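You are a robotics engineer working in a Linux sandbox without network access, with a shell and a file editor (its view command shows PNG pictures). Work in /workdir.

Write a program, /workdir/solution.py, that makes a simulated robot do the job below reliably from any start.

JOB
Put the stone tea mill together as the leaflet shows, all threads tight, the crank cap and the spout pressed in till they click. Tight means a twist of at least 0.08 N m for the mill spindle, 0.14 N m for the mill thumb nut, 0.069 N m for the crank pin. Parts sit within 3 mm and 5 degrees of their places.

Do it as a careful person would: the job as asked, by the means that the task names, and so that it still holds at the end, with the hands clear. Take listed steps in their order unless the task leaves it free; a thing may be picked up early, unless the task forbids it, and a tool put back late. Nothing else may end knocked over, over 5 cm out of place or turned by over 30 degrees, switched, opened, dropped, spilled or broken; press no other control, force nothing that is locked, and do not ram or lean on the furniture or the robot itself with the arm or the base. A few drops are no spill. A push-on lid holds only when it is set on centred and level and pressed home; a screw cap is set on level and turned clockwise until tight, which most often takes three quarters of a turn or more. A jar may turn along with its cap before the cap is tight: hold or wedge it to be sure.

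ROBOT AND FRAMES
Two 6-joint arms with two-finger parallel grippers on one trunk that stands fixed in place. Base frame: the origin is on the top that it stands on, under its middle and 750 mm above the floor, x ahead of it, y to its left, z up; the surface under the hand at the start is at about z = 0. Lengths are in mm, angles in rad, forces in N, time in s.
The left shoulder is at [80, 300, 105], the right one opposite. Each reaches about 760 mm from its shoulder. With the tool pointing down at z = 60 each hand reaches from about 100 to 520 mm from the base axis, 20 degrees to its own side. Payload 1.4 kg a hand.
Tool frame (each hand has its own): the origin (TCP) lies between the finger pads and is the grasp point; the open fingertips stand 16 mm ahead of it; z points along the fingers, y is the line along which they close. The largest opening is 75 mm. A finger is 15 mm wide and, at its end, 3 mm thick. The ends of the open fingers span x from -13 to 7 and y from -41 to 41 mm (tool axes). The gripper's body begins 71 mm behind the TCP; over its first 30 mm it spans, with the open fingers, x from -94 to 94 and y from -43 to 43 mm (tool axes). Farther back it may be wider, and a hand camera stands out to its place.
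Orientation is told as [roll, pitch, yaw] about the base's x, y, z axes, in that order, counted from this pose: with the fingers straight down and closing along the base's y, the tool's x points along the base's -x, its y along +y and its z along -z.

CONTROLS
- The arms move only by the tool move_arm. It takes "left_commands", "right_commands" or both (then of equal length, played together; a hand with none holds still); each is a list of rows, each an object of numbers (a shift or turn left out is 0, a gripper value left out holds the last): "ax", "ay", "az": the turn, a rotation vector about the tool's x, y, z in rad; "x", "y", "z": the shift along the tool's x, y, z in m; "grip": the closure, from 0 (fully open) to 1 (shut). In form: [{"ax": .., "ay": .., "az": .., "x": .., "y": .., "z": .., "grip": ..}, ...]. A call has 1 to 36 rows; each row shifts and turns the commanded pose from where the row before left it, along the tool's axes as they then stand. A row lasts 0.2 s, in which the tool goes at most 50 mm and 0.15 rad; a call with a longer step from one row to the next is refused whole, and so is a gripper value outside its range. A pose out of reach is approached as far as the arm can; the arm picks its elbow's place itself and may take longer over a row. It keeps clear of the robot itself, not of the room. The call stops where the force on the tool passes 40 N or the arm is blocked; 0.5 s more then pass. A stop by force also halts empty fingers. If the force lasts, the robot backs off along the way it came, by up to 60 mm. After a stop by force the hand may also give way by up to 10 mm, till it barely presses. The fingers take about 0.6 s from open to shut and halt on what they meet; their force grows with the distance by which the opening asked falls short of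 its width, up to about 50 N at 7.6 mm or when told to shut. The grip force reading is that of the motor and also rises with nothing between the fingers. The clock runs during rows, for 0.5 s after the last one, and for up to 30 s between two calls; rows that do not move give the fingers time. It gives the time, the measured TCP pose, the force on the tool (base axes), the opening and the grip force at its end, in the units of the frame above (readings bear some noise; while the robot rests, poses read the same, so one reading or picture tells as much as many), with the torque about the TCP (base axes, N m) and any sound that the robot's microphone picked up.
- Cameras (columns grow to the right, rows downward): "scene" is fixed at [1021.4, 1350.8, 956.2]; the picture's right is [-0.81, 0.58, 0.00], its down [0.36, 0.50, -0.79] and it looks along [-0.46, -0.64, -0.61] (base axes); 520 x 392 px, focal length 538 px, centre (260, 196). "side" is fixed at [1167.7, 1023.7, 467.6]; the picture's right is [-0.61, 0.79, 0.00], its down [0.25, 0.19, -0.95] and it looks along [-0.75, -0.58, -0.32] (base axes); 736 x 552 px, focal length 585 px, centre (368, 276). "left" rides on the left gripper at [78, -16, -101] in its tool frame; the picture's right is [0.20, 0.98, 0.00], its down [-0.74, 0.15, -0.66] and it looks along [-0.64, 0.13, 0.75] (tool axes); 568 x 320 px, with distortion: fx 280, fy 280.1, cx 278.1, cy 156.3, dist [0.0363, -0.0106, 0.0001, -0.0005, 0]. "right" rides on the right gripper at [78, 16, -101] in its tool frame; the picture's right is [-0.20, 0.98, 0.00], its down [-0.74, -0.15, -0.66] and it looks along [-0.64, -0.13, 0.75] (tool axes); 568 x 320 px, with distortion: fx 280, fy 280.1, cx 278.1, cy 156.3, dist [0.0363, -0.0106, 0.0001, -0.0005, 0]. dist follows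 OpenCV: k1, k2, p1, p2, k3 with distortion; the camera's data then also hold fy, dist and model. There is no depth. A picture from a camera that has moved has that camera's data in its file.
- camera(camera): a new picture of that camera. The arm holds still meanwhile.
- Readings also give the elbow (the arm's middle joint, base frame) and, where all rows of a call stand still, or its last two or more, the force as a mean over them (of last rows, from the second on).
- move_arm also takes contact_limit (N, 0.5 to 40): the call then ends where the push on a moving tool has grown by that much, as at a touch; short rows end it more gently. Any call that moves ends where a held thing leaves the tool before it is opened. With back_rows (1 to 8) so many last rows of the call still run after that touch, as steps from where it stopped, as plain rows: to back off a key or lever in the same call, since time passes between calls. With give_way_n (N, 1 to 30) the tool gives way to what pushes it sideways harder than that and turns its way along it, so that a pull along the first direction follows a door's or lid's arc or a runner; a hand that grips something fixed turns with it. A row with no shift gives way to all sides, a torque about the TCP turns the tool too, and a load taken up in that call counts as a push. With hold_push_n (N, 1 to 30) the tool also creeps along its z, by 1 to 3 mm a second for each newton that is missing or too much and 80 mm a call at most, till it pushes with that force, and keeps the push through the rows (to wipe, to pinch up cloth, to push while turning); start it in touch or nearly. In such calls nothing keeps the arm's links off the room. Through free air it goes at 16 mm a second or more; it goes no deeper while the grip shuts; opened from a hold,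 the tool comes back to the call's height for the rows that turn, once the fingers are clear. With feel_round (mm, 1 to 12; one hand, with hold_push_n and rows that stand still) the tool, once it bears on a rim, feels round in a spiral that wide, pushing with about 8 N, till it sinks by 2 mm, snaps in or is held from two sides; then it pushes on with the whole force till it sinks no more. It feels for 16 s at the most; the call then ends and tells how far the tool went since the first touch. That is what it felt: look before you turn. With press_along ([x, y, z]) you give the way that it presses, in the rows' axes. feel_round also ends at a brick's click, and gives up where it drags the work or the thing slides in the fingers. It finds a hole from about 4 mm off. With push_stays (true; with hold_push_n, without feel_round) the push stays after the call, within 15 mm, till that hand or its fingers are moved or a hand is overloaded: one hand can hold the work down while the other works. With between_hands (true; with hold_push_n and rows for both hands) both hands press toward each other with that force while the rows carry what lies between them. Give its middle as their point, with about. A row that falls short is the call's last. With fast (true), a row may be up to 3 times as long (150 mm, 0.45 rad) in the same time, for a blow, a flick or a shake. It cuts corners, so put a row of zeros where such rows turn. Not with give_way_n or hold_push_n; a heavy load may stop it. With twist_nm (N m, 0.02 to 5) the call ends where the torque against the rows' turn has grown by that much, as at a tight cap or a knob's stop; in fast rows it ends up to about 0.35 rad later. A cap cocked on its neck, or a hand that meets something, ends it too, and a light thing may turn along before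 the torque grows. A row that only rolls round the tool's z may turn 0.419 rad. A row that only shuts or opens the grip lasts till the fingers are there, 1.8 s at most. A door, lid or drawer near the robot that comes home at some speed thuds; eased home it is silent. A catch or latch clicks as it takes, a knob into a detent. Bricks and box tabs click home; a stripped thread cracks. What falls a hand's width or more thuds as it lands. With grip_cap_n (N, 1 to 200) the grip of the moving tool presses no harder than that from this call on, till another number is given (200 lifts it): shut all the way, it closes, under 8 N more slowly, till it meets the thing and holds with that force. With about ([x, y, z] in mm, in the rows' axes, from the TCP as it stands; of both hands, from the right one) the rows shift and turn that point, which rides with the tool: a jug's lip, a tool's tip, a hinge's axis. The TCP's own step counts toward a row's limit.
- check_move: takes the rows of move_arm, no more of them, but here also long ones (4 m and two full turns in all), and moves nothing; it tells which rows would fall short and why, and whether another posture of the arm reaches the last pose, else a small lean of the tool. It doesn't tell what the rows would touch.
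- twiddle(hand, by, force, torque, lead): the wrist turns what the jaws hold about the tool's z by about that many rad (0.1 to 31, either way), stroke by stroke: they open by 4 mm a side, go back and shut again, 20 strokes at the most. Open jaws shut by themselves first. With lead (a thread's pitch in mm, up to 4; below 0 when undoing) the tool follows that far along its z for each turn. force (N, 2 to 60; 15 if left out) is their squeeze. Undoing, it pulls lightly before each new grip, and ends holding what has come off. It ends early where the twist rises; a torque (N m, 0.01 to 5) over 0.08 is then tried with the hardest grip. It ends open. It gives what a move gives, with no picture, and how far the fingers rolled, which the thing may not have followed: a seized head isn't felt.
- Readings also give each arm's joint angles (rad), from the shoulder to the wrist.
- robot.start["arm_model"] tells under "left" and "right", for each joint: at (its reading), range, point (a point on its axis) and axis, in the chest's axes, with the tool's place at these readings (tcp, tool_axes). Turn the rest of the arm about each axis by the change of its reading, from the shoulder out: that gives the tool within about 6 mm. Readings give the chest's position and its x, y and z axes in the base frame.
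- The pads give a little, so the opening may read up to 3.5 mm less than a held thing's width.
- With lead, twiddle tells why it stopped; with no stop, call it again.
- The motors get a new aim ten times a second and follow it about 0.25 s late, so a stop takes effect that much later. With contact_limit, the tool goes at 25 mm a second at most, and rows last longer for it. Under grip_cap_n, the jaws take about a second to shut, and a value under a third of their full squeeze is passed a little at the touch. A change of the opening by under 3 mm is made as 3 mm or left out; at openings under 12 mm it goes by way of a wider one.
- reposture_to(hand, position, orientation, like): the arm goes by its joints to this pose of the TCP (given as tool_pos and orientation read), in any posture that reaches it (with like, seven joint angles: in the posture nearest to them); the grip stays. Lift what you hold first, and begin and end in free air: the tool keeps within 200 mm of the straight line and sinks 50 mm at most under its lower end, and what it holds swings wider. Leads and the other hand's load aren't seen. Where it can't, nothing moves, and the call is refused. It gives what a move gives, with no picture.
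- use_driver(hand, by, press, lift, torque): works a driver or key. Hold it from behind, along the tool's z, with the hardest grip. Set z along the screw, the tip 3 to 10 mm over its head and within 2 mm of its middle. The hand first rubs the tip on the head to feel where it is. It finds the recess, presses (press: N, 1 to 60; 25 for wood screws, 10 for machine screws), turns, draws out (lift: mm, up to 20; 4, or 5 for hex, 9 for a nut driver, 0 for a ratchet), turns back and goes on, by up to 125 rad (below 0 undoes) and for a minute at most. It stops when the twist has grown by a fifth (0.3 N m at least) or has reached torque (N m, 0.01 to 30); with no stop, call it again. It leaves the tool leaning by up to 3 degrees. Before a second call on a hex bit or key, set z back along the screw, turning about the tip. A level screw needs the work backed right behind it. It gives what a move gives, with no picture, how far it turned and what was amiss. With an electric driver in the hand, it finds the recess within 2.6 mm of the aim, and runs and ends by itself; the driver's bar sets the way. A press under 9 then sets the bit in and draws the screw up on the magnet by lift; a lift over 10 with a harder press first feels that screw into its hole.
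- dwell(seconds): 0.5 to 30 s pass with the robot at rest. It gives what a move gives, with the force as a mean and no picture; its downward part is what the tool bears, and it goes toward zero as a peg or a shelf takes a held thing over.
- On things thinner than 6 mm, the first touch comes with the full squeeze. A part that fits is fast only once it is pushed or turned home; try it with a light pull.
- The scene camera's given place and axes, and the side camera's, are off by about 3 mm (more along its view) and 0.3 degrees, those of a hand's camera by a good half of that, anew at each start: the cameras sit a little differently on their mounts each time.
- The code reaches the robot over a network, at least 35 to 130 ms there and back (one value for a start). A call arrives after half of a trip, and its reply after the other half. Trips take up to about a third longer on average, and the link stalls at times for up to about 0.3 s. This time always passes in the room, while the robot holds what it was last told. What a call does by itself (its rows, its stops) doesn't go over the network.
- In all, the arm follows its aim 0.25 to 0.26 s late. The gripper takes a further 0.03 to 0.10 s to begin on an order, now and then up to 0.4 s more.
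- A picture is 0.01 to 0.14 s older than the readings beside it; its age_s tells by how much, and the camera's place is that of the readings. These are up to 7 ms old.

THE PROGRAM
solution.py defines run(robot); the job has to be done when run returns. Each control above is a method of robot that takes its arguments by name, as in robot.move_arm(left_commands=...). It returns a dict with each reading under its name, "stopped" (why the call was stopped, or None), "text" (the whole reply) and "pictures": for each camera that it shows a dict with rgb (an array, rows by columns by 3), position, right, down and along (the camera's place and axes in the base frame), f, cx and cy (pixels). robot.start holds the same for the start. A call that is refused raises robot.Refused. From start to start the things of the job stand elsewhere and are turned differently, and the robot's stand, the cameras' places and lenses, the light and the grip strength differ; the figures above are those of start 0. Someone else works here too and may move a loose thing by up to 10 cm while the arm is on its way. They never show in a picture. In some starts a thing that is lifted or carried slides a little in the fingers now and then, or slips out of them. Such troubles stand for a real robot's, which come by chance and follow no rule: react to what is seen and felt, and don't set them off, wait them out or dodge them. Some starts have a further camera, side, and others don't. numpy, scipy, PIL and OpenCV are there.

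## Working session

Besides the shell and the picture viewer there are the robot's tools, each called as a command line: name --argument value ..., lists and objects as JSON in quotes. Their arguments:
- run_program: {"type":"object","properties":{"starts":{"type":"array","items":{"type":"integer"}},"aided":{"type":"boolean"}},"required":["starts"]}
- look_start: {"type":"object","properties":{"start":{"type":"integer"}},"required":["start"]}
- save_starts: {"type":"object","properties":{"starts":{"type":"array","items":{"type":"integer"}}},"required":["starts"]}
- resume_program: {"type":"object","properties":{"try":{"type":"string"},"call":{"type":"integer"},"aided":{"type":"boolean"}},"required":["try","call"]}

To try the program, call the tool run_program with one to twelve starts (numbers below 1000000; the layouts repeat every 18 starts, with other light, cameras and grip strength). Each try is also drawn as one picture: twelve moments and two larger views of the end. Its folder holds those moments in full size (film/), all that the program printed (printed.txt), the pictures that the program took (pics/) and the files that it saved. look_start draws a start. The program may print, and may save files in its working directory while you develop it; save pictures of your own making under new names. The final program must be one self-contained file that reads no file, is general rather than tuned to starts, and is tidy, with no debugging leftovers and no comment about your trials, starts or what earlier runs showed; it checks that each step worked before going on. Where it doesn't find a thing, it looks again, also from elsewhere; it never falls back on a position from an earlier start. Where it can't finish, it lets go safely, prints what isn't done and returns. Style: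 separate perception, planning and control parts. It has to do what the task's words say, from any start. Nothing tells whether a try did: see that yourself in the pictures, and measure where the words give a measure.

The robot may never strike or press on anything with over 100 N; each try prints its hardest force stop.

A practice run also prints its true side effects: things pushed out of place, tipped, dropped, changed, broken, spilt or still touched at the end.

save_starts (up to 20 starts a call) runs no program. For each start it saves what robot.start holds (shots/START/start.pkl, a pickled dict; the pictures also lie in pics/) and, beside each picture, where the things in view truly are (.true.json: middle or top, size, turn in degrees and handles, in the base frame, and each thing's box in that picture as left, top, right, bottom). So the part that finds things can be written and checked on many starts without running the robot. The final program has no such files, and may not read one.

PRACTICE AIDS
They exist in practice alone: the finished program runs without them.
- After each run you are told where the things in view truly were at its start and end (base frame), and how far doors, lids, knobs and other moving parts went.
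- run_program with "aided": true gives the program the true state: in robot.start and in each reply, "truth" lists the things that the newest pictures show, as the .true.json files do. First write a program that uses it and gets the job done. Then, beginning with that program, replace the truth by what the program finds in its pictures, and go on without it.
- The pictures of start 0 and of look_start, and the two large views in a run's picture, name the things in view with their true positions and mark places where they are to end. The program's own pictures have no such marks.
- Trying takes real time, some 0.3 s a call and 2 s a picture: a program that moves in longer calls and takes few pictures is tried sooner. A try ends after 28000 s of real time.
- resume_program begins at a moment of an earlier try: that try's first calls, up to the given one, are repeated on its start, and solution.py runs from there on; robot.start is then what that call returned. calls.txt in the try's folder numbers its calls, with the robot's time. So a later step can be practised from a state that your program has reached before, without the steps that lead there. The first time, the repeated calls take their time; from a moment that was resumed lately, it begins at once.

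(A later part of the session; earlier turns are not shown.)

```bash
cd /workdir; ls; wc -l src/*.py; sed -n 1,400p runs/019_start78/log.txt | tail -n +100 | cut -c1-260 | head -150
```

```text
build.sh
dev
pics
runs
shots
solution.py
src
start0
tmp
    48 src/00_head.py
   214 src/10_geometry.py
   144 src/20_models.py
    59 src/25_kinematics.py
   557 src/30_perception.py
   229 src/35_finding.py
   473 src/40_planning.py
   185 src/50_control.py
   587 src/60_job.py
  2496 total
 100  215.8 l settle.slide         n1  p(306,556,137) lag(-3.9,2.6,3.0) F(-1,-1,-0) Tz-0.03 g31.8/0  
 101  217.1 l screw.close          n1  p(307,556,137) lag(-3.6,2.1,2.9) F(-2,-0,0) Tz-0.02 g13.0/37  
 102  222.5 l inner.screw          n24 p(301,561,136) lag(-1.0,0.4,2.9) F(0,-0,1) Tz0.05 g13.0/37  
 103  223.5 l screw.open           n1  p(301,561,136) lag(-1.4,1.2,3.0) F(-0,-1,-0) Tz0.03 g32.0/0  
 104  226.8 l inner.screw          n14 p(306,557,136) lag(-1.8,1.9,2.9) F(-1,-2,-2) Tz-0.04 g32.0/0  
 105  227.6 l settle.slide         n1  p(307,557,136) lag(-2.5,3.4,2.9) F(0,0,0) Tz-0.02 g32.0/0  
 106  228.9 l screw.close          n1  p(305,557,136) lag(-3.9,3.2,2.5) F(-3,-1,-1) Tz0.03 g12.8/38  
 107  234.3 l inner.screw          n24 p(303,559,135) lag(0.1,-0.9,1.7) F(1,-1,-1) Tz0.05 g12.8/37  
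 108  235.3 l screw.open           n1  p(301,562,135) lag(-1.8,1.6,1.8) F(0,0,0) Tz0.03 g31.8/0  
 109  238.7 l inner.screw          n14 p(306,560,138) lag(-1.8,4.5,4.7) F(0,-2,-1) Tz-0.04 g31.8/0  
 110  239.4 l settle.slide         n1  p(305,556,133) lag(-4.2,4.8,2.2) F(1,1,0) Tz-0.05 g31.8/0  
 111  240.8 l screw.close          n1  p(306,556,133) lag(-3.4,5.3,2.1) F(-1,-1,1) Tz0.04 g12.8/37  
 112  246.9 l inner.screw          n24 p(302,560,132) lag(-0.2,-0.5,-1.1) F(-1,-3,-3) Tz0.04 g13.0/37  
 113  247.9 l screw.open           n1  p(301,564,136) lag(-1.8,3.7,2.9) F(0,-1,0) Tz0.02 g32.0/0  
 114  251.4 l inner.screw          n14 p(305,559,136) lag(-2.9,3.5,3.7) F(2,2,1) Tz-0.02 g32.0/0  
 115  252.1 l settle.slide         n1  p(306,558,136) lag(-4.0,5.9,3.4) F(-1,0,-0) Tz-0.02 g32.0/0  
 116  253.3 l screw.close          n1  p(305,557,135) lag(-5.1,4.7,2.9) F(-2,-2,0) Tz0.02 g12.8/37  
 117  257.0 l inner.screw          n24 p(304,558,135) lag(2.9,-1.6,3.4) F(0,-1,0) Tz-0.13 g13.0/38 stopped in row 13 (left hand): the torque grew by the amount asked; the commanded pose is now the measured one 
 118        look screw.look       cam(0.2,-0.4,-0.1) base=0.92 spindle=0.64 lid=0.78 spout=0.93 
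 119  258.3 l screw.open           n1  p(305,557,135) lag(0.1,-0.2,0.1) F(1,0,0) Tz-0.03 g32.0/0  
 120  259.4 l inner.screw          n3  p(305,554,133) lag(0.7,-0.1,-1.7) F(-1,-2,-1) Tz-0.03 g32.0/0  
 121  260.2 l settle.slide         n1  p(303,554,134) lag(-0.2,-0.6,-2.4) F(-1,-0,-2) Tz-0.04 g32.0/0  
 122  261.5 l screw.close          n1  p(303,554,134) lag(-0.0,-0.6,-1.9) F(2,0,1) Tz-0.05 g13.0/38  
 123  263.1 l inner.screw          n5  p(304,555,134) lag(0.9,-0.4,-2.1) F(2,0,-1) Tz0.14 g12.8/37  
 124        look screw.look       cam(-0.1,0.2,-0.1) base=0.92 spindle=0.83 lid=0.81 spout=0.91 
 125  264.3 l screw.open           n1  p(302,556,135) lag(-0.4,0.2,-0.8) F(-0,0,-0) Tz0.03 g31.8/0  
 126  265.5 l inner.screw          n3  p(305,553,135) lag(1.2,-0.9,-0.3) F(2,1,1) Tz-0.01 g31.8/0  
 127  267.0 l screw.close          n1  p(303,554,135) lag(-0.8,-0.2,-0.1) F(1,0,0) Tz-0.05 g13.2/36  
 128  268.6 l inner.screw          n5  p(304,556,135) lag(1.1,1.0,0.6) F(1,1,0) Tz0.21 g12.8/35  
 129        look screw.look       cam(0.1,0.1,0.1) base=0.93 spindle=0.80 lid=0.80 spout=0.90 
 130  269.9 l let_go.open          n1  p(303,556,135) lag(0.3,1.3,0.3) F(0,1,1) Tz0.05 g27.8/0  
 131  271.2 l let_go.go            n4  p(296,549,184) lag(-0.9,0.8,0.4) F(-2,-1,-1) Tz0.02 g27.8/0  
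DONE mill spindle call 131 t 271 in mill (0.0,0.0,100.0) yaw 0
SAVED s0 call 131 t 271.2
===== 1 brass sleeve
        plan transfer left cost 0.2 stop False cpu0.2
 133  275.4 l reach_for.travel     n16 p(255,401,108) lag(1.2,-0.2,2.3) F(-1,1,1) Tz0.01 g45.8/0  
 134        look reach_for.look   cam(-0.3,0.1,-0.2) base=0.87 board=1.00 nut=0.79 pin=0.72 grip=1.00 cap=0.70 spout=0.96 
 134        need sleeve=0.86 guesses 0 moved (0.0,0.0,-0.0) 0.1deg
 135  277.0 l reach_for.go         n3  p(270,409,66) lag(1.2,-0.2,2.3) F(-1,-1,1) Tz0.05 g45.8/0  
 136        look reach_for.look   cam(-0.4,-0.7,-0.1) base=0.77 board=1.00 nut=0.85 pin=0.74 grip=0.97 cap=0.94 spout=0.98 
 136        need sleeve=0.70 guesses 1 moved (0.1,0.1,-0.0) 0.1deg
 137  278.4 l reach_for.go         n2  p(279,413,47) lag(1.8,-0.9,2.2) F(0,0,1) Tz0.01 g45.8/0  
 138  279.2 l reach_for.go         n1  p(280,414,42) lag(1.6,-0.8,2.5) F(-0,-0,1) Tz0.02 g45.8/0  
 139  280.9 l pick.close           n1  p(280,414,40) lag(1.7,-0.7,0.7) F(-0,-0,0) Tz-0.01 g21.2/32  
 140  282.5 l pick.lift            n5  p(278,413,54) lag(-1.0,-2.0,-2.2) F(0,0,-1) Tz0.00 g21.2/32  
 141  283.2 l lift.go              n1  p(281,415,70) lag(-0.6,-1.1,-2.9) F(-0,-1,-2) Tz0.05 g21.2/32  
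 142        look pick.look        cam(-0.2,-0.2,-0.4) base=0.75 board=1.00 nut=0.85 pin=0.78 grip=0.89 cap=0.74 
 142        need sleeve=0.65 guesses 17 moved (0.6,0.7,0.6) 0.5deg
 144  288.9 l set_on.travel        n14 p(300,552,202) lag(-0.8,-2.4,-1.4) F(1,0,1) Tz0.02 g21.2/32 rel(-2.0,1.7,71.1)(0.5,-0.4)  
 145        look set_on.look      cam(-0.0,-1.1,-0.1) lid=0.81 spout=0.86 
 145        need sleeve=0.74 guesses 12 moved (-0.1,-0.1,0.1) 0.1deg
 145        need base=0.97 guesses 0 moved (0.0,0.1,-0.0) 0.0deg
 145        look set_on.look      cam(0.0,0.0,-0.0) spindle=0.89 
 146  290.7 l line_up.go           n1  p(301,555,200) lag(-1.2,-1.6,-0.0) F(2,1,2) Tz0.05 g21.2/32 rel(1.4,0.4,69.8)(-0.0,0.0)  
 147  291.5 l line_up.go           n1  p(302,556,179) lag(-0.7,-0.2,-3.2) F(2,1,1) Tz0.00 g21.2/32 rel(1.7,-0.8,48.2)(0.2,-0.2)  
 148  292.2 l settle.slide         n1  p(301,555,182) lag(-1.1,0.3,-3.1) F(0,-0,-1) Tz0.03 g21.2/31 rel(0.6,0.3,51.1)(-0.0,0.0)  
 149        look set_on.look      cam(-0.5,0.4,0.1) base=0.95 spindle=0.93 lid=0.80 spout=0.80 
 149        need sleeve=0.63 guesses 18 moved (0.1,0.1,-0.0) 0.1deg
 150  294.1 l line_up.go           n1  p(302,554,180) lag(-0.7,0.6,-2.4) F(-1,-0,-2) Tz0.03 g21.2/31 rel(0.7,-0.2,49.1)(-0.1,0.1)  
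 151  294.9 l settle.slide         n1  p(301,554,180) lag(-0.9,1.3,-2.4) F(-0,0,-0) Tz0.02 g21.2/31 rel(0.7,0.1,49.1)(-0.1,0.1)  
 152  296.4 l lower.slide          n5  p(301,555,169) lag(-1.3,1.9,-1.1) F(3,1,1) Tz0.03 g21.2/32 rel(1.3,0.4,38.2)(-0.2,0.2)  
 153  297.6 l set_on.go            n3  p(302,554,157) lag(-0.5,1.9,-1.4) F(3,2,0) Tz0.04 g21.2/32 rel(0.1,-1.0,26.9)(-0.3,0.2)  
 154  298.8 l set_on.go            n3  p(302,554,148) lag(-0.0,2.1,0.2) F(1,2,0) Tz-0.03 g21.2/32 rel(0.3,-0.5,17.5)(-0.1,0.1)  
 155  299.9 l set_on.go            n3  p(302,554,136) lag(0.4,2.3,-0.9) F(1,2,0) Tz0.02 g21.2/31 rel(0.2,-0.4,5.4)(-0.1,0.0)  
 156  300.9 l lower.slide          n2  p(302,554,130) lag(0.7,2.1,2.6) F(1,1,4) Tz-0.03 g21.2/32 rel(0.0,-0.7,-0.5)(-0.3,0.1)  
 157  301.8 l let_go.open          n1  p(301,553,130) lag(-0.0,1.9,2.8) F(0,-0,0) Tz0.01 g35.2/0  
 158  303.2 l let_go.go            n4  p(288,537,171) lag(0.3,-0.1,-2.4) F(-1,-1,-2) Tz-0.04 g35.2/0  
 159        look bring.look       cam(-0.2,0.6,-0.4) base=0.96 spindle=0.70 stone=0.75 lid=0.79 spout=0.73 
 159        need sleeve=0.91 guesses 0 moved (0.4,0.2,-0.3) 1.9deg
DONE brass sleeve call 159 t 303 in mill (-0.0,-0.0,100.2) yaw 0
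SAVED s1 call 159 t 303.2
===== 2 runner stone
        plan transfer left cost 1.3 stop False cpu0.1
 161  308.7 l reach_for.travel     n21 p(440,760,85) lag(-2.5,2.3,-2.6) F(1,1,1) Tz0.04 g66.2/0  
 162        need stone=0.68 guesses 1 moved (0.0,0.2,-0.0) 0.0deg
 162        look reach_for.look   cam(0.0,-0.0,0.0) crank=0.52 
 163  310.1 l reach_for.go         n3  p(456,789,66) lag(-3.7,-0.3,1.7) F(-2,-3,0) Tz0.01 g66.2/0  
 164        need stone=0.61 guesses 1 moved (-0.6,0.4,-0.0) 0.0deg
 164        look reach_for.look   cam(0.0,-0.0,0.0) crank=0.57 
 165  311.4 l reach_for.go         n2  p(463,809,51) lag(-3.3,1.3,2.5) F(-3,-3,-1) Tz0.03 g66.2/0  
 166  312.1 l reach_for.go         n1  p(465,811,47) lag(-3.2,1.8,2.6) F(-4,-5,0) Tz0.02 g66.2/0  
 167  313.6 l pick.close           n1  p(465,812,47) lag(-3.6,2.4,2.8) F(-0,-0,2) Tz-0.02 g42.2/55  
 168  316.7 l pick.lift            n13 p(468,813,65) lag(-14.5,-14.9,-60.0) F(-1,-1,-7) Tz-0.02 g42.2/55  
 169  318.2 l lift.go              n2  p(457,799,50) lag(-20.7,-26.8,-97.5) F(-0,-1,-3) Tz-0.04 g42.2/55 stopped in row 2 (left hand): the arm was blocked; the commanded pose is now the measured one 
TROUBLE runner stone | the left arm stopped in row 2 (left hand): the arm was blocked; the commanded pose is now the measured one | call 169 in inner.bring.pick.lift.go
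SAVED t169 call 169 t 318.2
 170  319.4 l recover.pause        n3  p(457,799,50) lag(0.0,0.0,0.0) F(-1,-0,-2) Tz-0.05 g42.2/55  
 171  322.8 l recover.lift         n12 p(455,793,51) lag(-15.4,-23.7,-74.1) F(-0,0,-3) Tz0.01 g42.2/55 stopped in row 12 (left hand): the arm was blocked; the commanded pose is now the measured one 
   in recover: the left arm stopped in row 12 (left hand): the arm was blocked; the commanded pose is now the measured one
 173  327.1 l set_on.travel        n18 p(317,561,224) lag(14.3,8.1,5.5) F(5,5,-0) Tz-0.10 g42.4/55  
 174        need stone=0.12 guesses 19 moved (0.0,0.0,0.0) 0.0deg
TROUBLE runner stone | the runner stone has slipped | call 174 in inner.bring.set_on.look
SAVED t174 call 174 t 327.1
 175  330.4 l recover.pause        n3  p(317,561,224) lag(0.0,-0.1,-0.1) F(4,5,-0) Tz-0.10 g42.2/55  
 176  333.0 l recover.lift         n10 p(309,554,234) lag(-17.1,-16.9,-47.1) F(-1,0,-7) Tz0.01 g42.2/55 rel(5.7,-9.7,87.8)(-5.3,5.1)  
 178  337.1 l set_on.travel        n17 p(300,555,219) lag(-10.0,-10.2,-34.3) F(1,1,-5) Tz0.04 g42.2/54 rel(-3.4,1.2,71.1)(1.3,-1.4)  
 179        need stone=0.13 guesses 18 moved (0.0,0.0,0.0) 0.0deg
TROUBLE runner stone | the runner stone has slipped | call 179 in inner.bring.set_on.look
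SAVED t179 call 179 t 337.1
 180  339.9 l recover.pause        n3  p(299,555,219) lag(-10.5,-9.8,-34.4) F(1,0,-4) Tz0.02 g42.2/55 rel(-3.0,1.7,71.0)(1.3,-1.4)  
 181  340.9 l recover.lift         n2  p(299,555,219) lag(-10.6,-9.6,-35.4) F(-1,0,-5) Tz-0.01 g42.2/55 rel(-2.6,1.9,71.0)(1.0,-1.5)  
 183  344.6 l set_on.travel        n15 p(301,552,219) lag(-11.2,-13.4,-43.4) F(1,1,-6) Tz-0.02 g42.2/55 rel(-2.8,1.1,71.5)(1.1,-1.4)  
 184        need stone=0.08 guesses 18 moved (0.0,0.0,0.0) 0.0deg
TROUBLE runner stone | the runner stone has slipped | call 184 in inner.bring.set_on.look
SAVED t184 call 184 t 344.6
 185  347.2 l recover.pause        n3  p(301,552,219) lag(-11.3,-13.5,-43.5) F(0,1,-5) Tz-0.02 g42.2/55 rel(-2.9,1.2,71.4)(1.1,-1.4)  
 186  348.1 l recover.lift         n2  p(301,552,219) lag(-11.3,-13.5,-44.2) F(0,0,-5) Tz-0.03 g42.2/55 rel(-2.9,1.2,71.3)(1.1,-1.4)  
 188  352.6 l set_on.travel        n19 p(300,559,219) lag(-8.8,0.1,-23.1) F(0,0,-5) Tz-0.02 g42.2/55 rel(-1.5,1.2,71.3)(0.7,-1.2)  
 189        need stone=0.02 guesses 18 moved (0.0,0.0,0.0) 0.0deg
TROUBLE runner stone | the runner stone has slipped | call 189 in inner.bring.set_on.look
SAVED t189 call 189 t 352.6
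 190  355.6 l recover.pause        n3  p(300,559,218) lag(-8.9,0.2,-23.5) F(0,1,-4) Tz0.00 g42.2/55 rel(-1.4,1.3,70.9)(0.7,-1.2)  
 191  356.6 l recover.lift         n2  p(300,559,218) lag(-9.0,0.3,-24.6) F(-1,2,-5) Tz0.02 g42.2/56 rel(-1.3,1.4,70.9)(0.7,-1.2)  
 194  366.8 l set_on.travel        n43 p(308,550,220) lag(2.7,-11.1,-21.5) F(-2,-2,-8) Tz0.01 g42.2/56 rel(-2.1,-2.2,72.8)(0.1,-0.1)  
 195        look set_on.look      cam(0.4,-0.2,-0.4) hopper=0.73 leaflet=0.96 
 195        need stone=0.02 guesses 18 moved (0.0,0.0,0.0) 0.0deg
TROUBLE runner stone | the runner stone has slipped | call 195 in inner.bring.set_on.look
SAVED t195 call 195 t 366.8
 196  369.4 l recover.pause        n3  p(308,550,220) lag(2.6,-11.3,-21.5) F(-0,-1,-6) Tz-0.03 g42.2/55 rel(-2.7,-2.7,72.0)(0.2,-0.1)  
 197  370.4 l recover.lift         n2  p(308,550,220) lag(2.6,-11.2,-21.5) F(-0,-1,-7) Tz0.00 g42.2/55 rel(-2.6,-2.6,72.1)(0.2,-0.1)  
 199  373.7 l set_on.travel        n13 p(306,551,220) lag(-4.4,-13.4,-34.1) F(1,0,-5) Tz-0.04 g42.2/55 rel(-2.6,-3.1,72.6)(0.4,-0.5)  
 200        look set_on.look      cam(0.3,-0.3,-0.7) lid=0.74 leaflet=1.00 
 200        need stone=0.00 guesses 18 moved (0.0,0.0,0.0) 0.0deg
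TROUBLE runner stone | the runner stone has slipped | call 200 in inner.bring.set_on.look
SAVED t200 call 200 t 373.7
 201  376.7 l recover.pause        n3  p(306,551,219) lag(-4.7,-13.2,-34.2) F(1,-1,-5) Tz0.01 g42.2/55 rel(-2.7,-2.9,71.5)(0.5,-0.5)  
 202  377.7 l recover.lift         n2  p(306,551,219) lag(-4.7,-13.2,-34.8) F(1,-0,-5) Tz-0.01 g42.2/55 rel(-2.7,-2.9,71.4)(0.5,-0.5)  
 204  382.2 l set_on.travel        n19 p(299,555,217) lag(-10.4,-10.1,-36.0) F(1,2,-5) Tz0.00 g42.2/55 rel(-2.9,1.9,69.7)(1.1,-1.6)  
 205        need stone=0.12 guesses 18 moved (0.0,0.0,0.0) 0.0deg
TROUBLE runner stone | the runner stone has slipped | call 205 in inner.bring.set_on.look
SAVED t205 call 205 t 382.2
 206  385.4 l recover.pause        n3  p(299,555,217) lag(-10.5,-10.1,-36.1) F(1,1,-4) Tz-0.01 g42.2/54 rel(-2.9,2.0,69.6)(1.1,-1.6)  
 207  386.4 l recover.lift         n2  p(299,555,217) lag(-10.9,-9.7,-38.4) F(0,-1,-8) Tz0.02 g42.2/55 rel(-2.5,2.4,69.7)(1.1,-1.6)  
 209  390.1 l set_on.travel        n15 p(301,552,218) lag(-10.9,-13.7,-44.7) F(-0,0,-5) Tz-0.02 g42.2/55 rel(-2.9,0.7,70.5)(0.9,-1.2)  
 210        need stone=0.17 guesses 18 moved (0.0,0.0,0.0) 0.0deg
TROUBLE runner stone | the runner stone has slipped | call 210 in inner.bring.set_on.look
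SAVED t210 call 210 t 390.1
 211  393.5 l recover.pause        n3  p(301,552,218) lag(-11.0,-13.7,-44.9) F(1,0,-4) Tz-0.02 g42.2/55 rel(-2.9,0.9,70.3)(0.9,-1.3)  
 212  394.4 l recover.lift         n2  p(301,552,218) lag(-11.0,-13.7,-46.6) F(-1,0,-6) Tz0.00 g42.2/56 rel(-2.9,0.9,70.3)(0.9,-1.3)  
 214  399.0 l set_on.travel        n19 p(300,558,218) lag(-8.3,-0.8,-23.9) F(-1,2,-4) Tz-0.05 g42.2/55 rel(-2.4,0.5,70.5)(0.7,-1.0)  
 215        need stone=0.02 guesses 18 moved (0.0,0.0,0.0) 0.0deg
TROUBLE runner stone | the runner stone has slipped | call 215 in inner.bring.set_on.look
SAVED t215 call 215 t 399.0
 216  402.2 l recover.pause        n3  p(300,558,218) lag(-8.4,-0.7,-24.0) F(0,2,-4) Tz-0.02 g42.2/55 rel(-2.4,0.6,70.5)(0.8,-1.0)  
 217  403.1 l recover.lift         n2  p(300,558,218) lag(-8.6,-0.3,-25.5) F(-0,-1,-6) Tz0.00 g42.2/55 rel(-2.0,0.8,70.5)(0.8,-1.0)  
 220  413.2 l set_on.travel        n43 p(310,550,221) lag(4.1,-11.7,-21.0) F(-3,-0,-7) Tz0.00 g42.2/54 rel(-2.8,-3.5,73.3)(0.2,-0.2)  
 221        look set_on.look      cam(0.3,-0.2,-0.2) hopper=0.75 leaflet=0.96 
 221        need stone=0.05 guesses 18 moved (0.0,0.0,0.0) 0.0deg
TROUBLE runner stone | the runner stone has slipped | call 221 in inner.bring.set_on.look
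```

```bash
cd /workdir; cat src/60_job.py
```

```text
# ======================================================================================================
# The job
# ======================================================================================================

class Skills:
    """Looking and moving about. One arm works at a time, while the other rests."""

    GOOD = 0.5
    SLIDE = np.array([2.0, 0.15, 2.5, 0.004, 0.04, 0.004])

    def __init__(self, robot):
        self.robot, self.scene = robot, Scene()
        self.arms, self.active = [Arm(robot, side, self.scene) for side in ("left", "right")], None
        self.overhead = Frame(self.scene.estimate)
        self.overhead.put(None, picture_pose(robot.start["pictures"]["scene"]), spread(3, 5, 0.005, 0.005))
        self.finder = Finder(self.scene, [(0, 0)] + [arm.kinematics.base for arm in self.arms])
        self.planner = Planner(self.scene, self.arms, self.finder)
        self.mill, self.runner, self.crank = (self.scene[name] for name in ("mill base", "runner stone", "crank"))
        self.glances = Counter()

    # ---- looking -------------------------------------------------------------------------------------

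    def calibrate(self, arm, view):
        """Fit the open fingers, which tells where the camera sits on the hand."""
        hand, view.hand, arm.fingers.shape = view.hand, None, finger_shape(arm.gap)
        self.scene.observe(view, [arm.fingers], 0.55)
        view.hand = hand

    def guesses(self, thing):
        """Allow for a slight chance move of a thing, and list the larger ones that it may have made, each with
        its handicap. A held thing drops between the fingers or, less likely, tips there."""
        if isinstance(thing.parent, Tool):
            thing.loosen(0.08 * self.SLIDE, shift(*PAD))
            plumb = pose(turn((0, np.arctan2(*-thing.parent.pose[2, (0, 2)]), 0)), PAD)
            overlap = carry(thing.pose, thing.corners)[:, 2].max() - carry(thing.parent.pose, TIP)[2]
            drops = [(0.1, partial(thing.loosen, np.r_[0.1 * drop, 0.15, 1, 0.004, 0.002 * drop, 0.004], plumb,
                                   np.r_[0, 0, drop, 0, 0, 0])) for drop in np.arange(1.5, overlap, 2.0)]
            tips = [(0.18 + abs(swing) / 2, partial(thing.loosen, self.SLIDE, plumb, np.r_[0, 0, drop, 0, swing, 0]))
                    for swing in (0, 0.1, -0.1, 0.2, -0.2, 0.3, -0.3) for drop in (0, 5)]
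            return drops + tips
        if thing is self.crank:
            self.runner.stir(0, 0, 0.02)
            swings = (0.1, -0.1, 0.22, -0.22, 0.34, -0.34)
            return [(0.1, partial(self.runner.stir, 0, 0, 0.05, swing)) for swing in swings]
        thing.stir(0.5, 0.03, 0.005)
        swings = (0, np.pi) if thing.name == SPOUT or thing.fallen else (0,)
        return [(0.1, partial(thing.stir, 3.5, 0.1, 0.03, swing)) for swing in swings]

    def look(self, arm, *needed):
        """Take a picture and fit all that it shows; the needed things have to be found in it."""
        scene, view = self.scene, arm.view()
        guesses = {thing: self.guesses(thing) for thing in needed}
        groups = {thing: [thing] for thing in needed}
        if self.crank in needed:
            groups[self.crank] += [rider for rider in scene.family(self.crank)[1:] if rider not in needed]
        others = [thing for thing in scene.in_view(view)
                  if thing not in sum(groups.values(), []) and not thing.rides_on(arm.tool)]
        riders = [thing for thing in others if any(map(thing.rides_on, needed))]
        shares = scene.observe(view, [thing for thing in others if thing not in riders], self.GOOD)
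        for thing in self.finder.missed(view, shares):
            self.doubt(thing)
        for thing in needed:
            held, least = thing.parent is arm.tool, 0.33 if thing is self.crank else 0.45
            share = scene.choose(view, groups[thing], guesses[thing], least)
            if held and (share < 0.25 or not arm.holds):
                raise Trouble(f"the {thing.name} has slipped")
            if not held and share < least:
                self.doubt(thing)
                raise Trouble(f"the {thing.name} isn't where it was")
            thing.trust = Thing.SURE
        scene.observe(view, riders, self.GOOD)
        return view

    def bearers(self, thing):
        """The crank, if the thing goes round with it."""
        return [self.crank] * (thing is self.crank or thing.rides_on(self.crank))

    def doubt(self, thing):
        """Have a thing searched for again. One on a peg may have been moved with its board, or off its peg."""
        if thing.parent is self.scene["peg board"]:
            thing.anchor = thing.pose[:3, 3]
            self.doubt(thing.parent)
        thing.trust = Thing.LOST if thing.parent and thing is not self.crank else Thing.SIGHTED
        self.glances[thing] = 0

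    def loaded(self, arm):
        return any(thing.parent is arm.tool for thing in self.scene.found)

    def look_out(self, arm, tool):
        self.travel(arm, tool, None if self.loaded(arm) else FULL_GAP)

    def inspect(self, thing):
        """Look at a thing from a place that shows it well."""
        arm, tool = self.planner.close_up([(thing, thing.pose)], self.active)
        self.look_out(arm, tool)
        self.look(arm, thing)

    def leads(self, wanted):
        """The things that deserve a closer look, each with the pose at which to look for it."""
        leads = [(thing, thing.pose) for thing in self.scene.found
                 if thing.trust == Thing.SIGHTED and self.glances[thing] < (2 if thing.name in BYSTANDERS else 3)]
        for thing in wanted:
            haunts = [host.pose @ local for host, local in thing.haunts if not host.lost]
            if thing.trust == Thing.LOST and self.glances[thing] < len(haunts):
                leads.append((thing, haunts[self.glances[thing]]))
        return sorted(leads, key=lambda lead: (lead[0].name in BYSTANDERS, self.glances[lead[0]]))

    @reckoning()
    def survey(self, wanted):
        """Look round, from ever new places, until the wanted things are found and nothing is in doubt."""
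        table = table_points(self.arms)
        seen, overhead_turn = np.zeros(len(table)), 4 if self.active else 0
        for count in range(30):
            lost = [thing for thing in wanted
                    if thing.lost or thing.trust < Thing.SURE and thing.name not in BYSTANDERS]
            leads = self.leads(wanted)
            if not lost and not leads:
                return
            if count == overhead_turn:
                self.park()
                self.finder.scan(View(self.robot.camera(camera="scene")["pictures"]["scene"], self.overhead))
                continue
            if leads:
                self.glances[leads[0][0]] += 1
                arm, tool = self.planner.close_up(leads, self.active)
            else:
                middles = [thing.pose[:3, 3] for thing in lost + [self.mill] if thing.known][:1]
                worths = sum((1 / (1 + ((table - middle) ** 2).sum(1) / 200 ** 2) for middle in middles),
                             np.full(len(table), 0.05))
                detail = 0.9 if min(thing.size for thing in lost) < 60 else 0.4
                arm, tool, shown = self.planner.viewpoint(table, worths, seen, detail, self.active)
                if np.maximum(shown - seen, 0).sum() < 8:
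                    return
                seen = np.maximum(seen, shown)
            arm.failures.append((tool, 1.0))
            with suppress(Blocked):
                self.look_out(arm, tool)
            self.finder.scan(self.active.view())

    # ---- moving about --------------------------------------------------------------------------------

    def travel(self, arm, goal, gap=None, then=None):
        """Go to a pose by a clear way, if the robot can follow it and go on from there to the pose then."""
        if self.active not in (None, arm):
            self.park()
        self.active, arm.aim = arm, goal if then is None else then
        arm.resync()
        onward = [] if then is None else [arm.tool.reading_for(then)]
        for stops in itertools.islice(self.planner.room(arm).route(goal, max(gap or 0, arm.gap)), 5):
            commands = arm.joint_path(stops, 26 if self.loaded(arm) else 42)
            if arm.allows(commands + onward):
                row = sum(separation(commands[0], command)[0] < 40 for command in commands[:-1][:6])
                arm.play(commands, {} if gap is None else {row: gap})
                return arm.resync()
        raise Blocked(f"the {arm.side} arm has no clear way")

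    def park(self):
        if self.active:
            self.travel(self.active, rest_pose(self.active))
        self.active = None

    def reach_for(self, arm, thing, grasp, gap):
        """Bring the open hand round a thing; grasp is the tool's pose in the thing's frame."""
        planned = thing.pose @ grasp
        self.travel(arm, self.planner.room(arm).backed(planned, 70), gap, planned)
        self.calibrate(arm, self.look(arm, *self.bearers(thing), thing))
        distance, angle = separation(planned, thing.pose @ grasp)
        if distance > 15 or angle > 15 * DEG:
            raise Trouble(f"the {thing.name} lies otherwise than planned")
        arm.go(thing.pose @ grasp @ shift(z=-26))
        self.look(arm, thing)
        arm.go(thing.pose @ grasp @ shift(z=-6))
        arm.go(thing.pose @ grasp)
        arm.settle(thing.pose @ grasp, PAD, 1.3, 1.3, 2)

    def let_go(self, arm, gap):
        if arm.lift:
            arm.play(arm.bearing(0.0))
        arm.tool.load = 0.0
        arm.open(gap)
        arm.go(self.planner.room(arm).backed(arm.pose, 50), 15)


class Assembly(Skills):
    """The leaflet's steps. Each raises Trouble where it goes wrong, and can be taken up again from there."""

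    PATIENCE = 12
    PROBES = ((0, 0), (0, 0), (1.5, 0), (-1.5, 0), (0, 1.5), (0, -1.5), (3, 0), (-3, 0))

    def __init__(self, robot):
        super().__init__(robot)
        self.done, self.turned = set(), 0.0

    # ---- carrying ------------------------------------------------------------------------------------

    def pick(self, step, arm, grasp):
        thing = self.scene[step.name]
        self.reach_for(arm, thing, grasp, opening(step))
        if thing.anchor is None:
            thing.anchor = thing.pose[:3, 3]
        arm.close(step.force)
        if not arm.spans(step.width):
            self.doubt(thing)
            raise Trouble(f"the fingers missed the {thing.name}")
        support, askew = thing.parent, np.arcsin(grasp[2, 1])
        thing.hand_to(arm.tool, spread(0.4, 0.3, 0.01, 0))
        thing.loosen(np.array([0, 1.5, 0, 0.01 + abs(askew) / 2, 0, 0.01]), shift(*PAD),
                     np.r_[0, 0, 0, -askew / 2, 0, 0])
        thing.loosen(spread(0, 0, 0, 0.02 * (thing.name in TURNED)))
        if support is self.scene["peg board"]:
            support.loosen(spread(1.5, 0, 0, 0.02))
        self.lift(step, arm)
        self.look(arm, thing)

    def lift(self, step, arm):
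        """Take up the held part's weight and raise it straight off what it stands on."""
        thing = self.scene[step.name]
        beside, above, _ = self.misfit(step)
        rise = step.clear - above if beside < 15 else 40 - thing.pose[2, 3] if thing.pose[2, 3] < 25 else 15
        arm.tool.load = step.weight / 6
        start, taut = arm.pose, arm.bearing(step.weight, carry(thing.local, (0, 0, thing.middle[2])))
        arm.play(taut + straight(taut[-1], shift(z=np.clip(rise, 0, 16)) @ taut[-1], 4))
        if rise > 16:
            arm.go(shift(z=rise) @ start)

    def put_down(self, step, arm, stop):
        """Leave the held part on the table."""
        thing = self.scene[step.name]
        self.travel(arm, shift(z=30) @ stop @ inverse(thing.local), then=stop @ inverse(thing.local))
        self.look(arm, thing)
        arm.go(shift(z=8) @ stop @ inverse(thing.local))
        arm.slide((stop[2, 3] - 3 - thing.pose[2, 3]) * UP, 4)
        ground = thing.pose @ inverse(thing.rest)
        thing.lay(upright(*ground[:2, 3], 0, yaw_of(ground)) @ thing.rest, 2.5 + 10 * tilt_of(ground), 0.03)
        self.let_go(arm, release(step))

    def stand_up(self, step):
        transfer = self.planner.righting(step)
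        self.pick(step, transfer.arm, transfer.grasp)
        self.put_down(step, transfer.arm, transfer.stop)
        self.look(transfer.arm, self.scene[step.name])

    def set_on(self, step, arm, landing):
        """Lower the held part onto its seat. Where it stops at the mouth, probe round about."""
        thing, host = self.scene[step.name], self.scene[step.host]

        def goal(height, aside=(0, 0)):
            tool = self.planner.seat(step) @ shift(step.out, 0, height) @ landing @ inverse(thing.local)
            back = unit(tool[:3, 0] * (1, 1, 0))
            return shift(*aside[0] * back + aside[1] * np.cross(UP, back)) @ tool

        def line_up(tool, tolerance):
            arm.go(tool)
            arm.settle(tool, thing.local[:3, 3], tolerance, 2.5)

        def lower(height, pace):
            arm.slide((height - self.misfit(step)[1]) * UP, pace)

        def entered():
            beside, above, _ = self.misfit(step)
            return self.clicked(step) or beside < 7 and above < max(step.mouth - 3, (step.mouth + step.rest) / 2)

        self.travel(arm, goal(step.clear), then=goal(step.rest))
        self.look(arm, thing, self.mill, *self.bearers(host))
        if step.clear > step.mouth + 20:
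            line_up(goal(step.clear - 4), 2.0)
        for aside in self.PROBES:
            line_up(goal(step.mouth + 6), 1.5)
            self.look(arm, thing, *self.bearers(host))
            line_up(goal(step.mouth + 3, aside), 0.7)
            lower(step.mouth - 8, 3)
            if step.snug:
                self.push(arm, thing.local[:3, 3], 32, lambda force: force >= 8 and not entered())
            if entered():
                break
        else:
            raise Trouble(f"the {thing.name} doesn't go on the {host.name}")
        if step.out:
            arm.slide(-(step.out + 3) * self.mill.pose[:3, 0], 2)
        while self.misfit(step)[1] > step.rest + 14:
            height = self.misfit(step)[1] - 11
            arm.go(goal(height), 4)
            if self.misfit(step)[1] > height + 7:
                arm.relax()
                break
        else:
            lower(min(step.rest - 4, self.misfit(step)[1]), 6)
        here = inverse(host.pose) @ thing.pose
        thing.put(host, upright(*step.seat, yaw_of(here)) @ shift(z=np.clip(self.misfit(step)[1], 0, step.rest + 1)),
                  spread(0.7 + step.out, 2, 0.015, 0.02 * (thing.name in TURNED)))
        self.let_go(arm, release(step))

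    def misfit(self, step):
        """How far a part lies beside its seat and above it, and how much it tilts."""
        here = inverse(self.planner.seat(step)) @ self.scene[step.name].pose
        return np.hypot(*here[:2, 3]), here[2, 3], tilt_of(here)

    def seated(self, step):
        thing, (beside, above, tilt) = self.scene[step.name], self.misfit(step)
        slack = 2 if step.finish == "press" else 1
        return thing.parent is self.scene[step.host] and (self.clicked(step) or (
            beside < 4.5 and -4 < above < step.rest + 3.5 * slack and tilt < 5 * DEG * slack))

    def clicked(self, step):
        return step.finish == "press" and any(arm.clicked for arm in self.arms)

    def bring(self, step):
        """Take a part to its seat, by way of the table where no single grasp serves."""
        thing, seat = self.scene[step.name], (self.scene[step.host], shift(*step.seat) @ shift(z=step.rest))
        self.turned = 0.0
        for _ in range(5):
            stop = None
            if thing.rides_on(Tool):
                arm, = (arm for arm in self.arms if arm.tool is thing.parent)
            elif thing.fallen:
                self.stand_up(replace(step, width=65) if step.name == SPOUT else step)
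                continue
            else:
                transfer = self.planner.transfer(step)
                arm, stop = transfer.arm, transfer.stop
                self.pick(step, arm, transfer.grasp)
            landing = self.planner.landing(step, arm) if stop is None else None
            if landing is None:
                self.put_down(step, arm, self.planner.put_aside(step, arm) if stop is None else stop)
                continue
            thing.haunts = [seat] + [haunt for haunt in thing.haunts if haunt[0] is not seat[0]]
            self.set_on(step, arm, landing)
            self.look(arm, *self.bearers(thing), thing)
            if self.seated(step):
                return
            break
        raise Trouble(f"the {thing.name} isn't on its seat")

    # ---- turning and pressing ------------------------------------------------------------------------

    @staticmethod
    def arc(arm, place, grasp, start, end, angle=0.14):
        """Commands that swing the hand round the upright axis through a place."""
        lag = (arm.command - arm.tool.reading)[2, 3]
        azimuths = np.linspace(start, end, 2 + int(abs(end - start) / angle))[1:]
        return [shift(z=lag) @ arm.tool.reading_for(upright(*place, azimuth) @ grasp) for azimuth in azimuths]

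    def take_for_turning(self, step, gap):
        """Bring an open hand round a seated part. Return the arm, the tool's pose at azimuth 0 over the part's
        foot, and the least, the present and the greatest azimuth."""
        thing = self.scene[step.name]
        arm, lean, *ends = self.planner.strokes(step)
        grasp, middle = hold(step.tip, lean), np.mean(ends)
        self.reach_for(arm, thing, inverse(thing.pose) @ upright(*thing.pose[:3, 3], middle) @ grasp, gap)
        for k, way in enumerate((-1, 1)):
            while not arm.allows(self.arc(arm, thing.pose[:3, 3], grasp, middle, ends[k] + 0.05 * way)):
                ends[k] -= 0.15 * way
                if (ends[k] - middle) * way < 0:
                    raise Blocked(f"the {arm.side} arm can't turn the {thing.name}")
        return arm, grasp, ends[0], middle, ends[1]

    def screw(self, step):
        """Turn a part stroke by stroke until it is down and the twist has stayed high for three strokes."""
        thing, gap = self.scene[step.name], step.width + 18
        arm, grasp, low, middle, high = self.take_for_turning(step, gap)

        def tool(azimuth):
            return upright(*thing.pose[:3, 3], azimuth) @ grasp

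        def azimuth():
            return middle + wrap(yaw_of(arm.pose @ inverse(grasp)) - middle)

        start, firm = middle, 0
        for count in range(20 + int(50 / (high - low))):
            arm.close(step.force)
            if not arm.spans(step.width):
                self.doubt(thing)
                raise Trouble(f"the fingers missed the {thing.name}")
            end = max(low, start - 0.45) if firm else low
            why = arm.attempt([arm.command] + self.arc(arm, thing.pose[:3, 3], grasp, start, end),
                              **({} if firm else dict(twist_nm=0.12)))
            if why and "torque" not in why:
                raise Blocked(f"the {arm.side} arm {why}")
            turned = start - azimuth()
            self.turned += turned
            firm = firm + 1 if why or arm.sense("ft_torque")[2] > 0.13 else 0
            if not firm and self.misfit(step)[1] > 0:
                thing.nominal = shift(z=-0.9 * turned / (2 * np.pi)) @ thing.nominal
            if count % 4 == 0 or firm:
                thing.loosen(spread(0.3, 0.5, 0.005, 0))
                self.look(arm, *self.bearers(thing))
            if firm >= 3:
                if self.turned > 5.5 * 2 * np.pi or self.misfit(step)[1] < 1.5:
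                    return self.let_go(arm, release(step))
                firm = 0
            arm.open(gap)
            start = min(high, azimuth() + 0.45) if firm else high
            arm.play(straight(arm.command, arm.command_for(tool(azimuth())))
                     + self.arc(arm, thing.pose[:3, 3], grasp, azimuth(), start, 0.25), fast=True)
            arm.settle(tool(start), PAD, 2.2, 1.5, 1)
        raise Trouble(f"the {thing.name} doesn't get tight")

    def align(self, step):
        """Turn the runner by its hub until the crank points away from the spout."""
        for _ in range(6):
            self.inspect(self.crank)
            miss = wrap(yaw_of(self.mill.pose) - yaw_of(self.runner.pose))
            if abs(miss) < (6 if step is RUNNER else 2.5) * DEG:
                return
            arm, grasp, low, middle, high = self.take_for_turning(RUNNER, opening(RUNNER))
            swing, place = np.clip(miss, low - high, high - low), self.runner.pose[:3, 3]
            start = np.clip(middle, low - min(swing, 0), high - max(swing, 0))
            arm.play([arm.command] + self.arc(arm, place, grasp, middle, start))
            arm.close(45)
            self.runner.loosen(spread(0.3, 0.2, 0.003, 0.05), twist=np.r_[0, 0, 0, 0, 0, 0.93 * swing])
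            arm.play(self.arc(arm, place, grasp, start, start + swing))
            arm.open(opening(RUNNER))
            arm.play(self.arc(arm, place, grasp, start + swing, middle))
            self.let_go(arm, opening(RUNNER))
        raise Trouble("the crank doesn't turn")

    def swing(self, _step):
        """Where no hand could bring the spout in level, push the mill round by its board's front corner."""
        for _ in range(3):
            angle = self.planner.swing()
            if abs(angle) < DEG:
                return
            self.shove(angle)

    def shove(self, angle):
        """Keep asking the hand to be a little inside the board: the push grows until the mill gives way."""
        mill, way = self.mill, np.sign(angle)
        arm, tool = self.planner.shove(angle)
        goal, lever = yaw_of(mill.pose) + angle, carry(tool, TIP)[0] - PIVOT[0, 3]

        def inside(depth, height=0.0):
            return mill.pose @ shift(0, way * depth, height) @ tool

        self.travel(arm, self.planner.room(arm).backed(inside(-16, 20), 30), 0.0, inside(-16))
        self.look(arm, mill)
        arm.go(inside(-16, 20))
        arm.go(inside(-16), 8)
        arm.settle(inside(-16), TIP, 3, 1.5)
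        arm.go(inside(0), 6)
        for _ in range(14 + int(abs(angle) * lever / 6)):
            arm.go(inside(10), 6)
            _, depth, rise = carry(inverse(mill.pose) @ arm.pose, TIP) - carry(tool, TIP)
            if rise > 8:
                break
            swing = way * max(way * depth, 0) / lever
            mill.loosen(spread(30, 0, 0, 0.12) * np.sqrt(swing * angle), mill.local @ PIVOT, np.r_[[0] * 5, swing])
            if way * wrap(goal - yaw_of(mill.pose)) < DEG:
                break
        arm.relax()
        arm.go(inside(-14))
        arm.go(inside(-14, 25))
        with suppress(Trouble):
            self.inspect(mill)
        self.survey([mill])

    @staticmethod
    def push(arm, point, most, enough=lambda force: False):
        """Press down at a point of the tool, harder and harder, until it clicks or the hand slips off."""
        start = carry(arm.pose, point)
        for force in range(4, most + 1, 4):
            if arm.clicked or arm.attempt(arm.bearing(-force, point)) or enough(force):
                break
            if np.linalg.norm(carry(arm.pose, point) - start) > 12 + force / 3 or arm.sense("ft_force")[2] > 34:
                break
        arm.attempt(arm.bearing(0.0))

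    def press(self, step):
        """Push a part home with the shut fingertips."""
        thing = self.scene[step.name]
        if not self.clicked(step):
            arm, tool = self.planner.poke(step)
            above = self.planner.seat(step) @ shift(z=20) @ tool
            self.travel(arm, self.planner.room(arm).backed(above, 25), 0.0, self.planner.seat(step) @ tool)
            self.look(arm, *self.bearers(thing), thing)
            above = self.planner.seat(step) @ shift(z=14) @ tool
            arm.go(above)
            arm.settle(above, TIP, 1.0, 3)
            arm.go(self.planner.seat(step) @ tool, 5)
            self.push(arm, TIP, 44)
            arm.slide(20 * UP)
            arm.go(self.planner.room(arm).backed(arm.pose, 30))
            thing.loosen(spread(1, 2, 0.03, 0))
            self.look(arm, *self.bearers(thing), thing)
        if not self.clicked(step):
            raise Trouble(f"the {thing.name} doesn't click")

    # ---- the steps -----------------------------------------------------------------------------------

    @reckoning()
    def work(self, step):
        """Do what is left of a step."""
        thing = self.scene[step.name]
        self.survey([self.mill, thing])
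        for needed in (self.mill, thing):
            if needed.lost:
                for other in [other for other in self.scene.found if not other.parent]:
                    self.doubt(other)
                raise Missing(f"the {needed.name} isn't to be found")
        if self.seated(step):
            self.inspect(thing)
        if not self.seated(step):
            self.done.discard(step)
            if step.prepare and not thing.rides_on(Tool):
                getattr(self, step.prepare)(step)
            self.bring(step)
        if step not in self.done:
            if step.finish:
                getattr(self, step.finish)(step)
            turn_left = yaw_of(thing.local) * (step is RUNNER)
            thing.put(thing.parent, upright(*step.seat, turn_left), spread(0.4, 0.4, 0.004, 0.02 * (step is RUNNER)))
            self.done.add(step)

    def recover(self, step, trouble):
        """Get the working hand clear, and note what has become of the part."""
        arm, thing = self.active, self.scene[step.name]
        if arm is None:
            return
        if arm.aim is not None:
            arm.failures.append((arm.aim, 2 * BARRED if isinstance(trouble, Blocked) else 2.0))
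        held = thing.parent is arm.tool
        arm.pause()
        if arm.strain > 10:
            arm.relax()
        if held:
            if arm.holds:
                return self.lift(step, arm)
            thing.put(None, shift(*thing.pose[:2, 3]), np.zeros(6))
            thing.trust, self.glances[thing] = Thing.LOST, 0
        if held or self.planner.room(arm).judge(arm.pose[None], FULL_GAP)[0][0] < 25:
            self.let_go(arm, max(arm.gap, release(step)) * arm.holds)

    def fit(self, step):
        """Work at a step until it is done. Return what stands in the way, or None."""
        for arm in self.arms:
            arm.failures, arm.clicked = [], False
        patience = self.PATIENCE
        while True:
            try:
                return self.work(step)
            except Trouble as trouble:
                with suppress(Trouble):
                    self.recover(step, trouble)
                patience -= trouble.weight
                if patience <= 0:
                    return trouble

    def review(self, step):
        """Look at a loose part once more, and put it back if it has been moved. Return what is amiss, or None."""
        thing = self.scene[step.name]
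        with suppress(Trouble):
            return self.inspect(thing)
        with suppress(Trouble):
            self.survey([thing])
        if thing.lost:
            return Trouble("it can't be seen on its seat")
        return self.fit(step) if self.misfit(step)[0] > 15 else None

    def leave(self):
        """Put down what is still held, and take the hands away."""
        for step in STEPS:
            for arm in self.arms:
                if self.scene[step.name].parent is arm.tool:
                    with suppress(Trouble):
                        self.put_down(step, arm, self.planner.put_aside(step, arm))
        with suppress(Trouble):
            self.park()

    def run(self):
        with suppress(Trouble), reckoning():
            self.finder.scan(View(self.robot.start["pictures"]["scene"], self.overhead))
        for arm in self.arms:
            arm.attempt(straight(arm.command, rest_pose(arm)))
        with suppress(Trouble):
            self.survey(list(self.scene.things.values()))
        for act, step in [(self.fit, step) for step in STEPS] + [(self.review, LID), (self.review, SIEVE)]:
            trouble = act(step)
            if trouble:
                self.done.discard(step)
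                print(f"Stopped at the {step.name}: {trouble}.")
                break
        self.leave()
        missing = [step.name for step in STEPS if step not in self.done]
        print("Not fitted: " + ", ".join(missing) + "." if missing else "The mill is put together.")


def run(robot):
    Assembly(robot).run()
```

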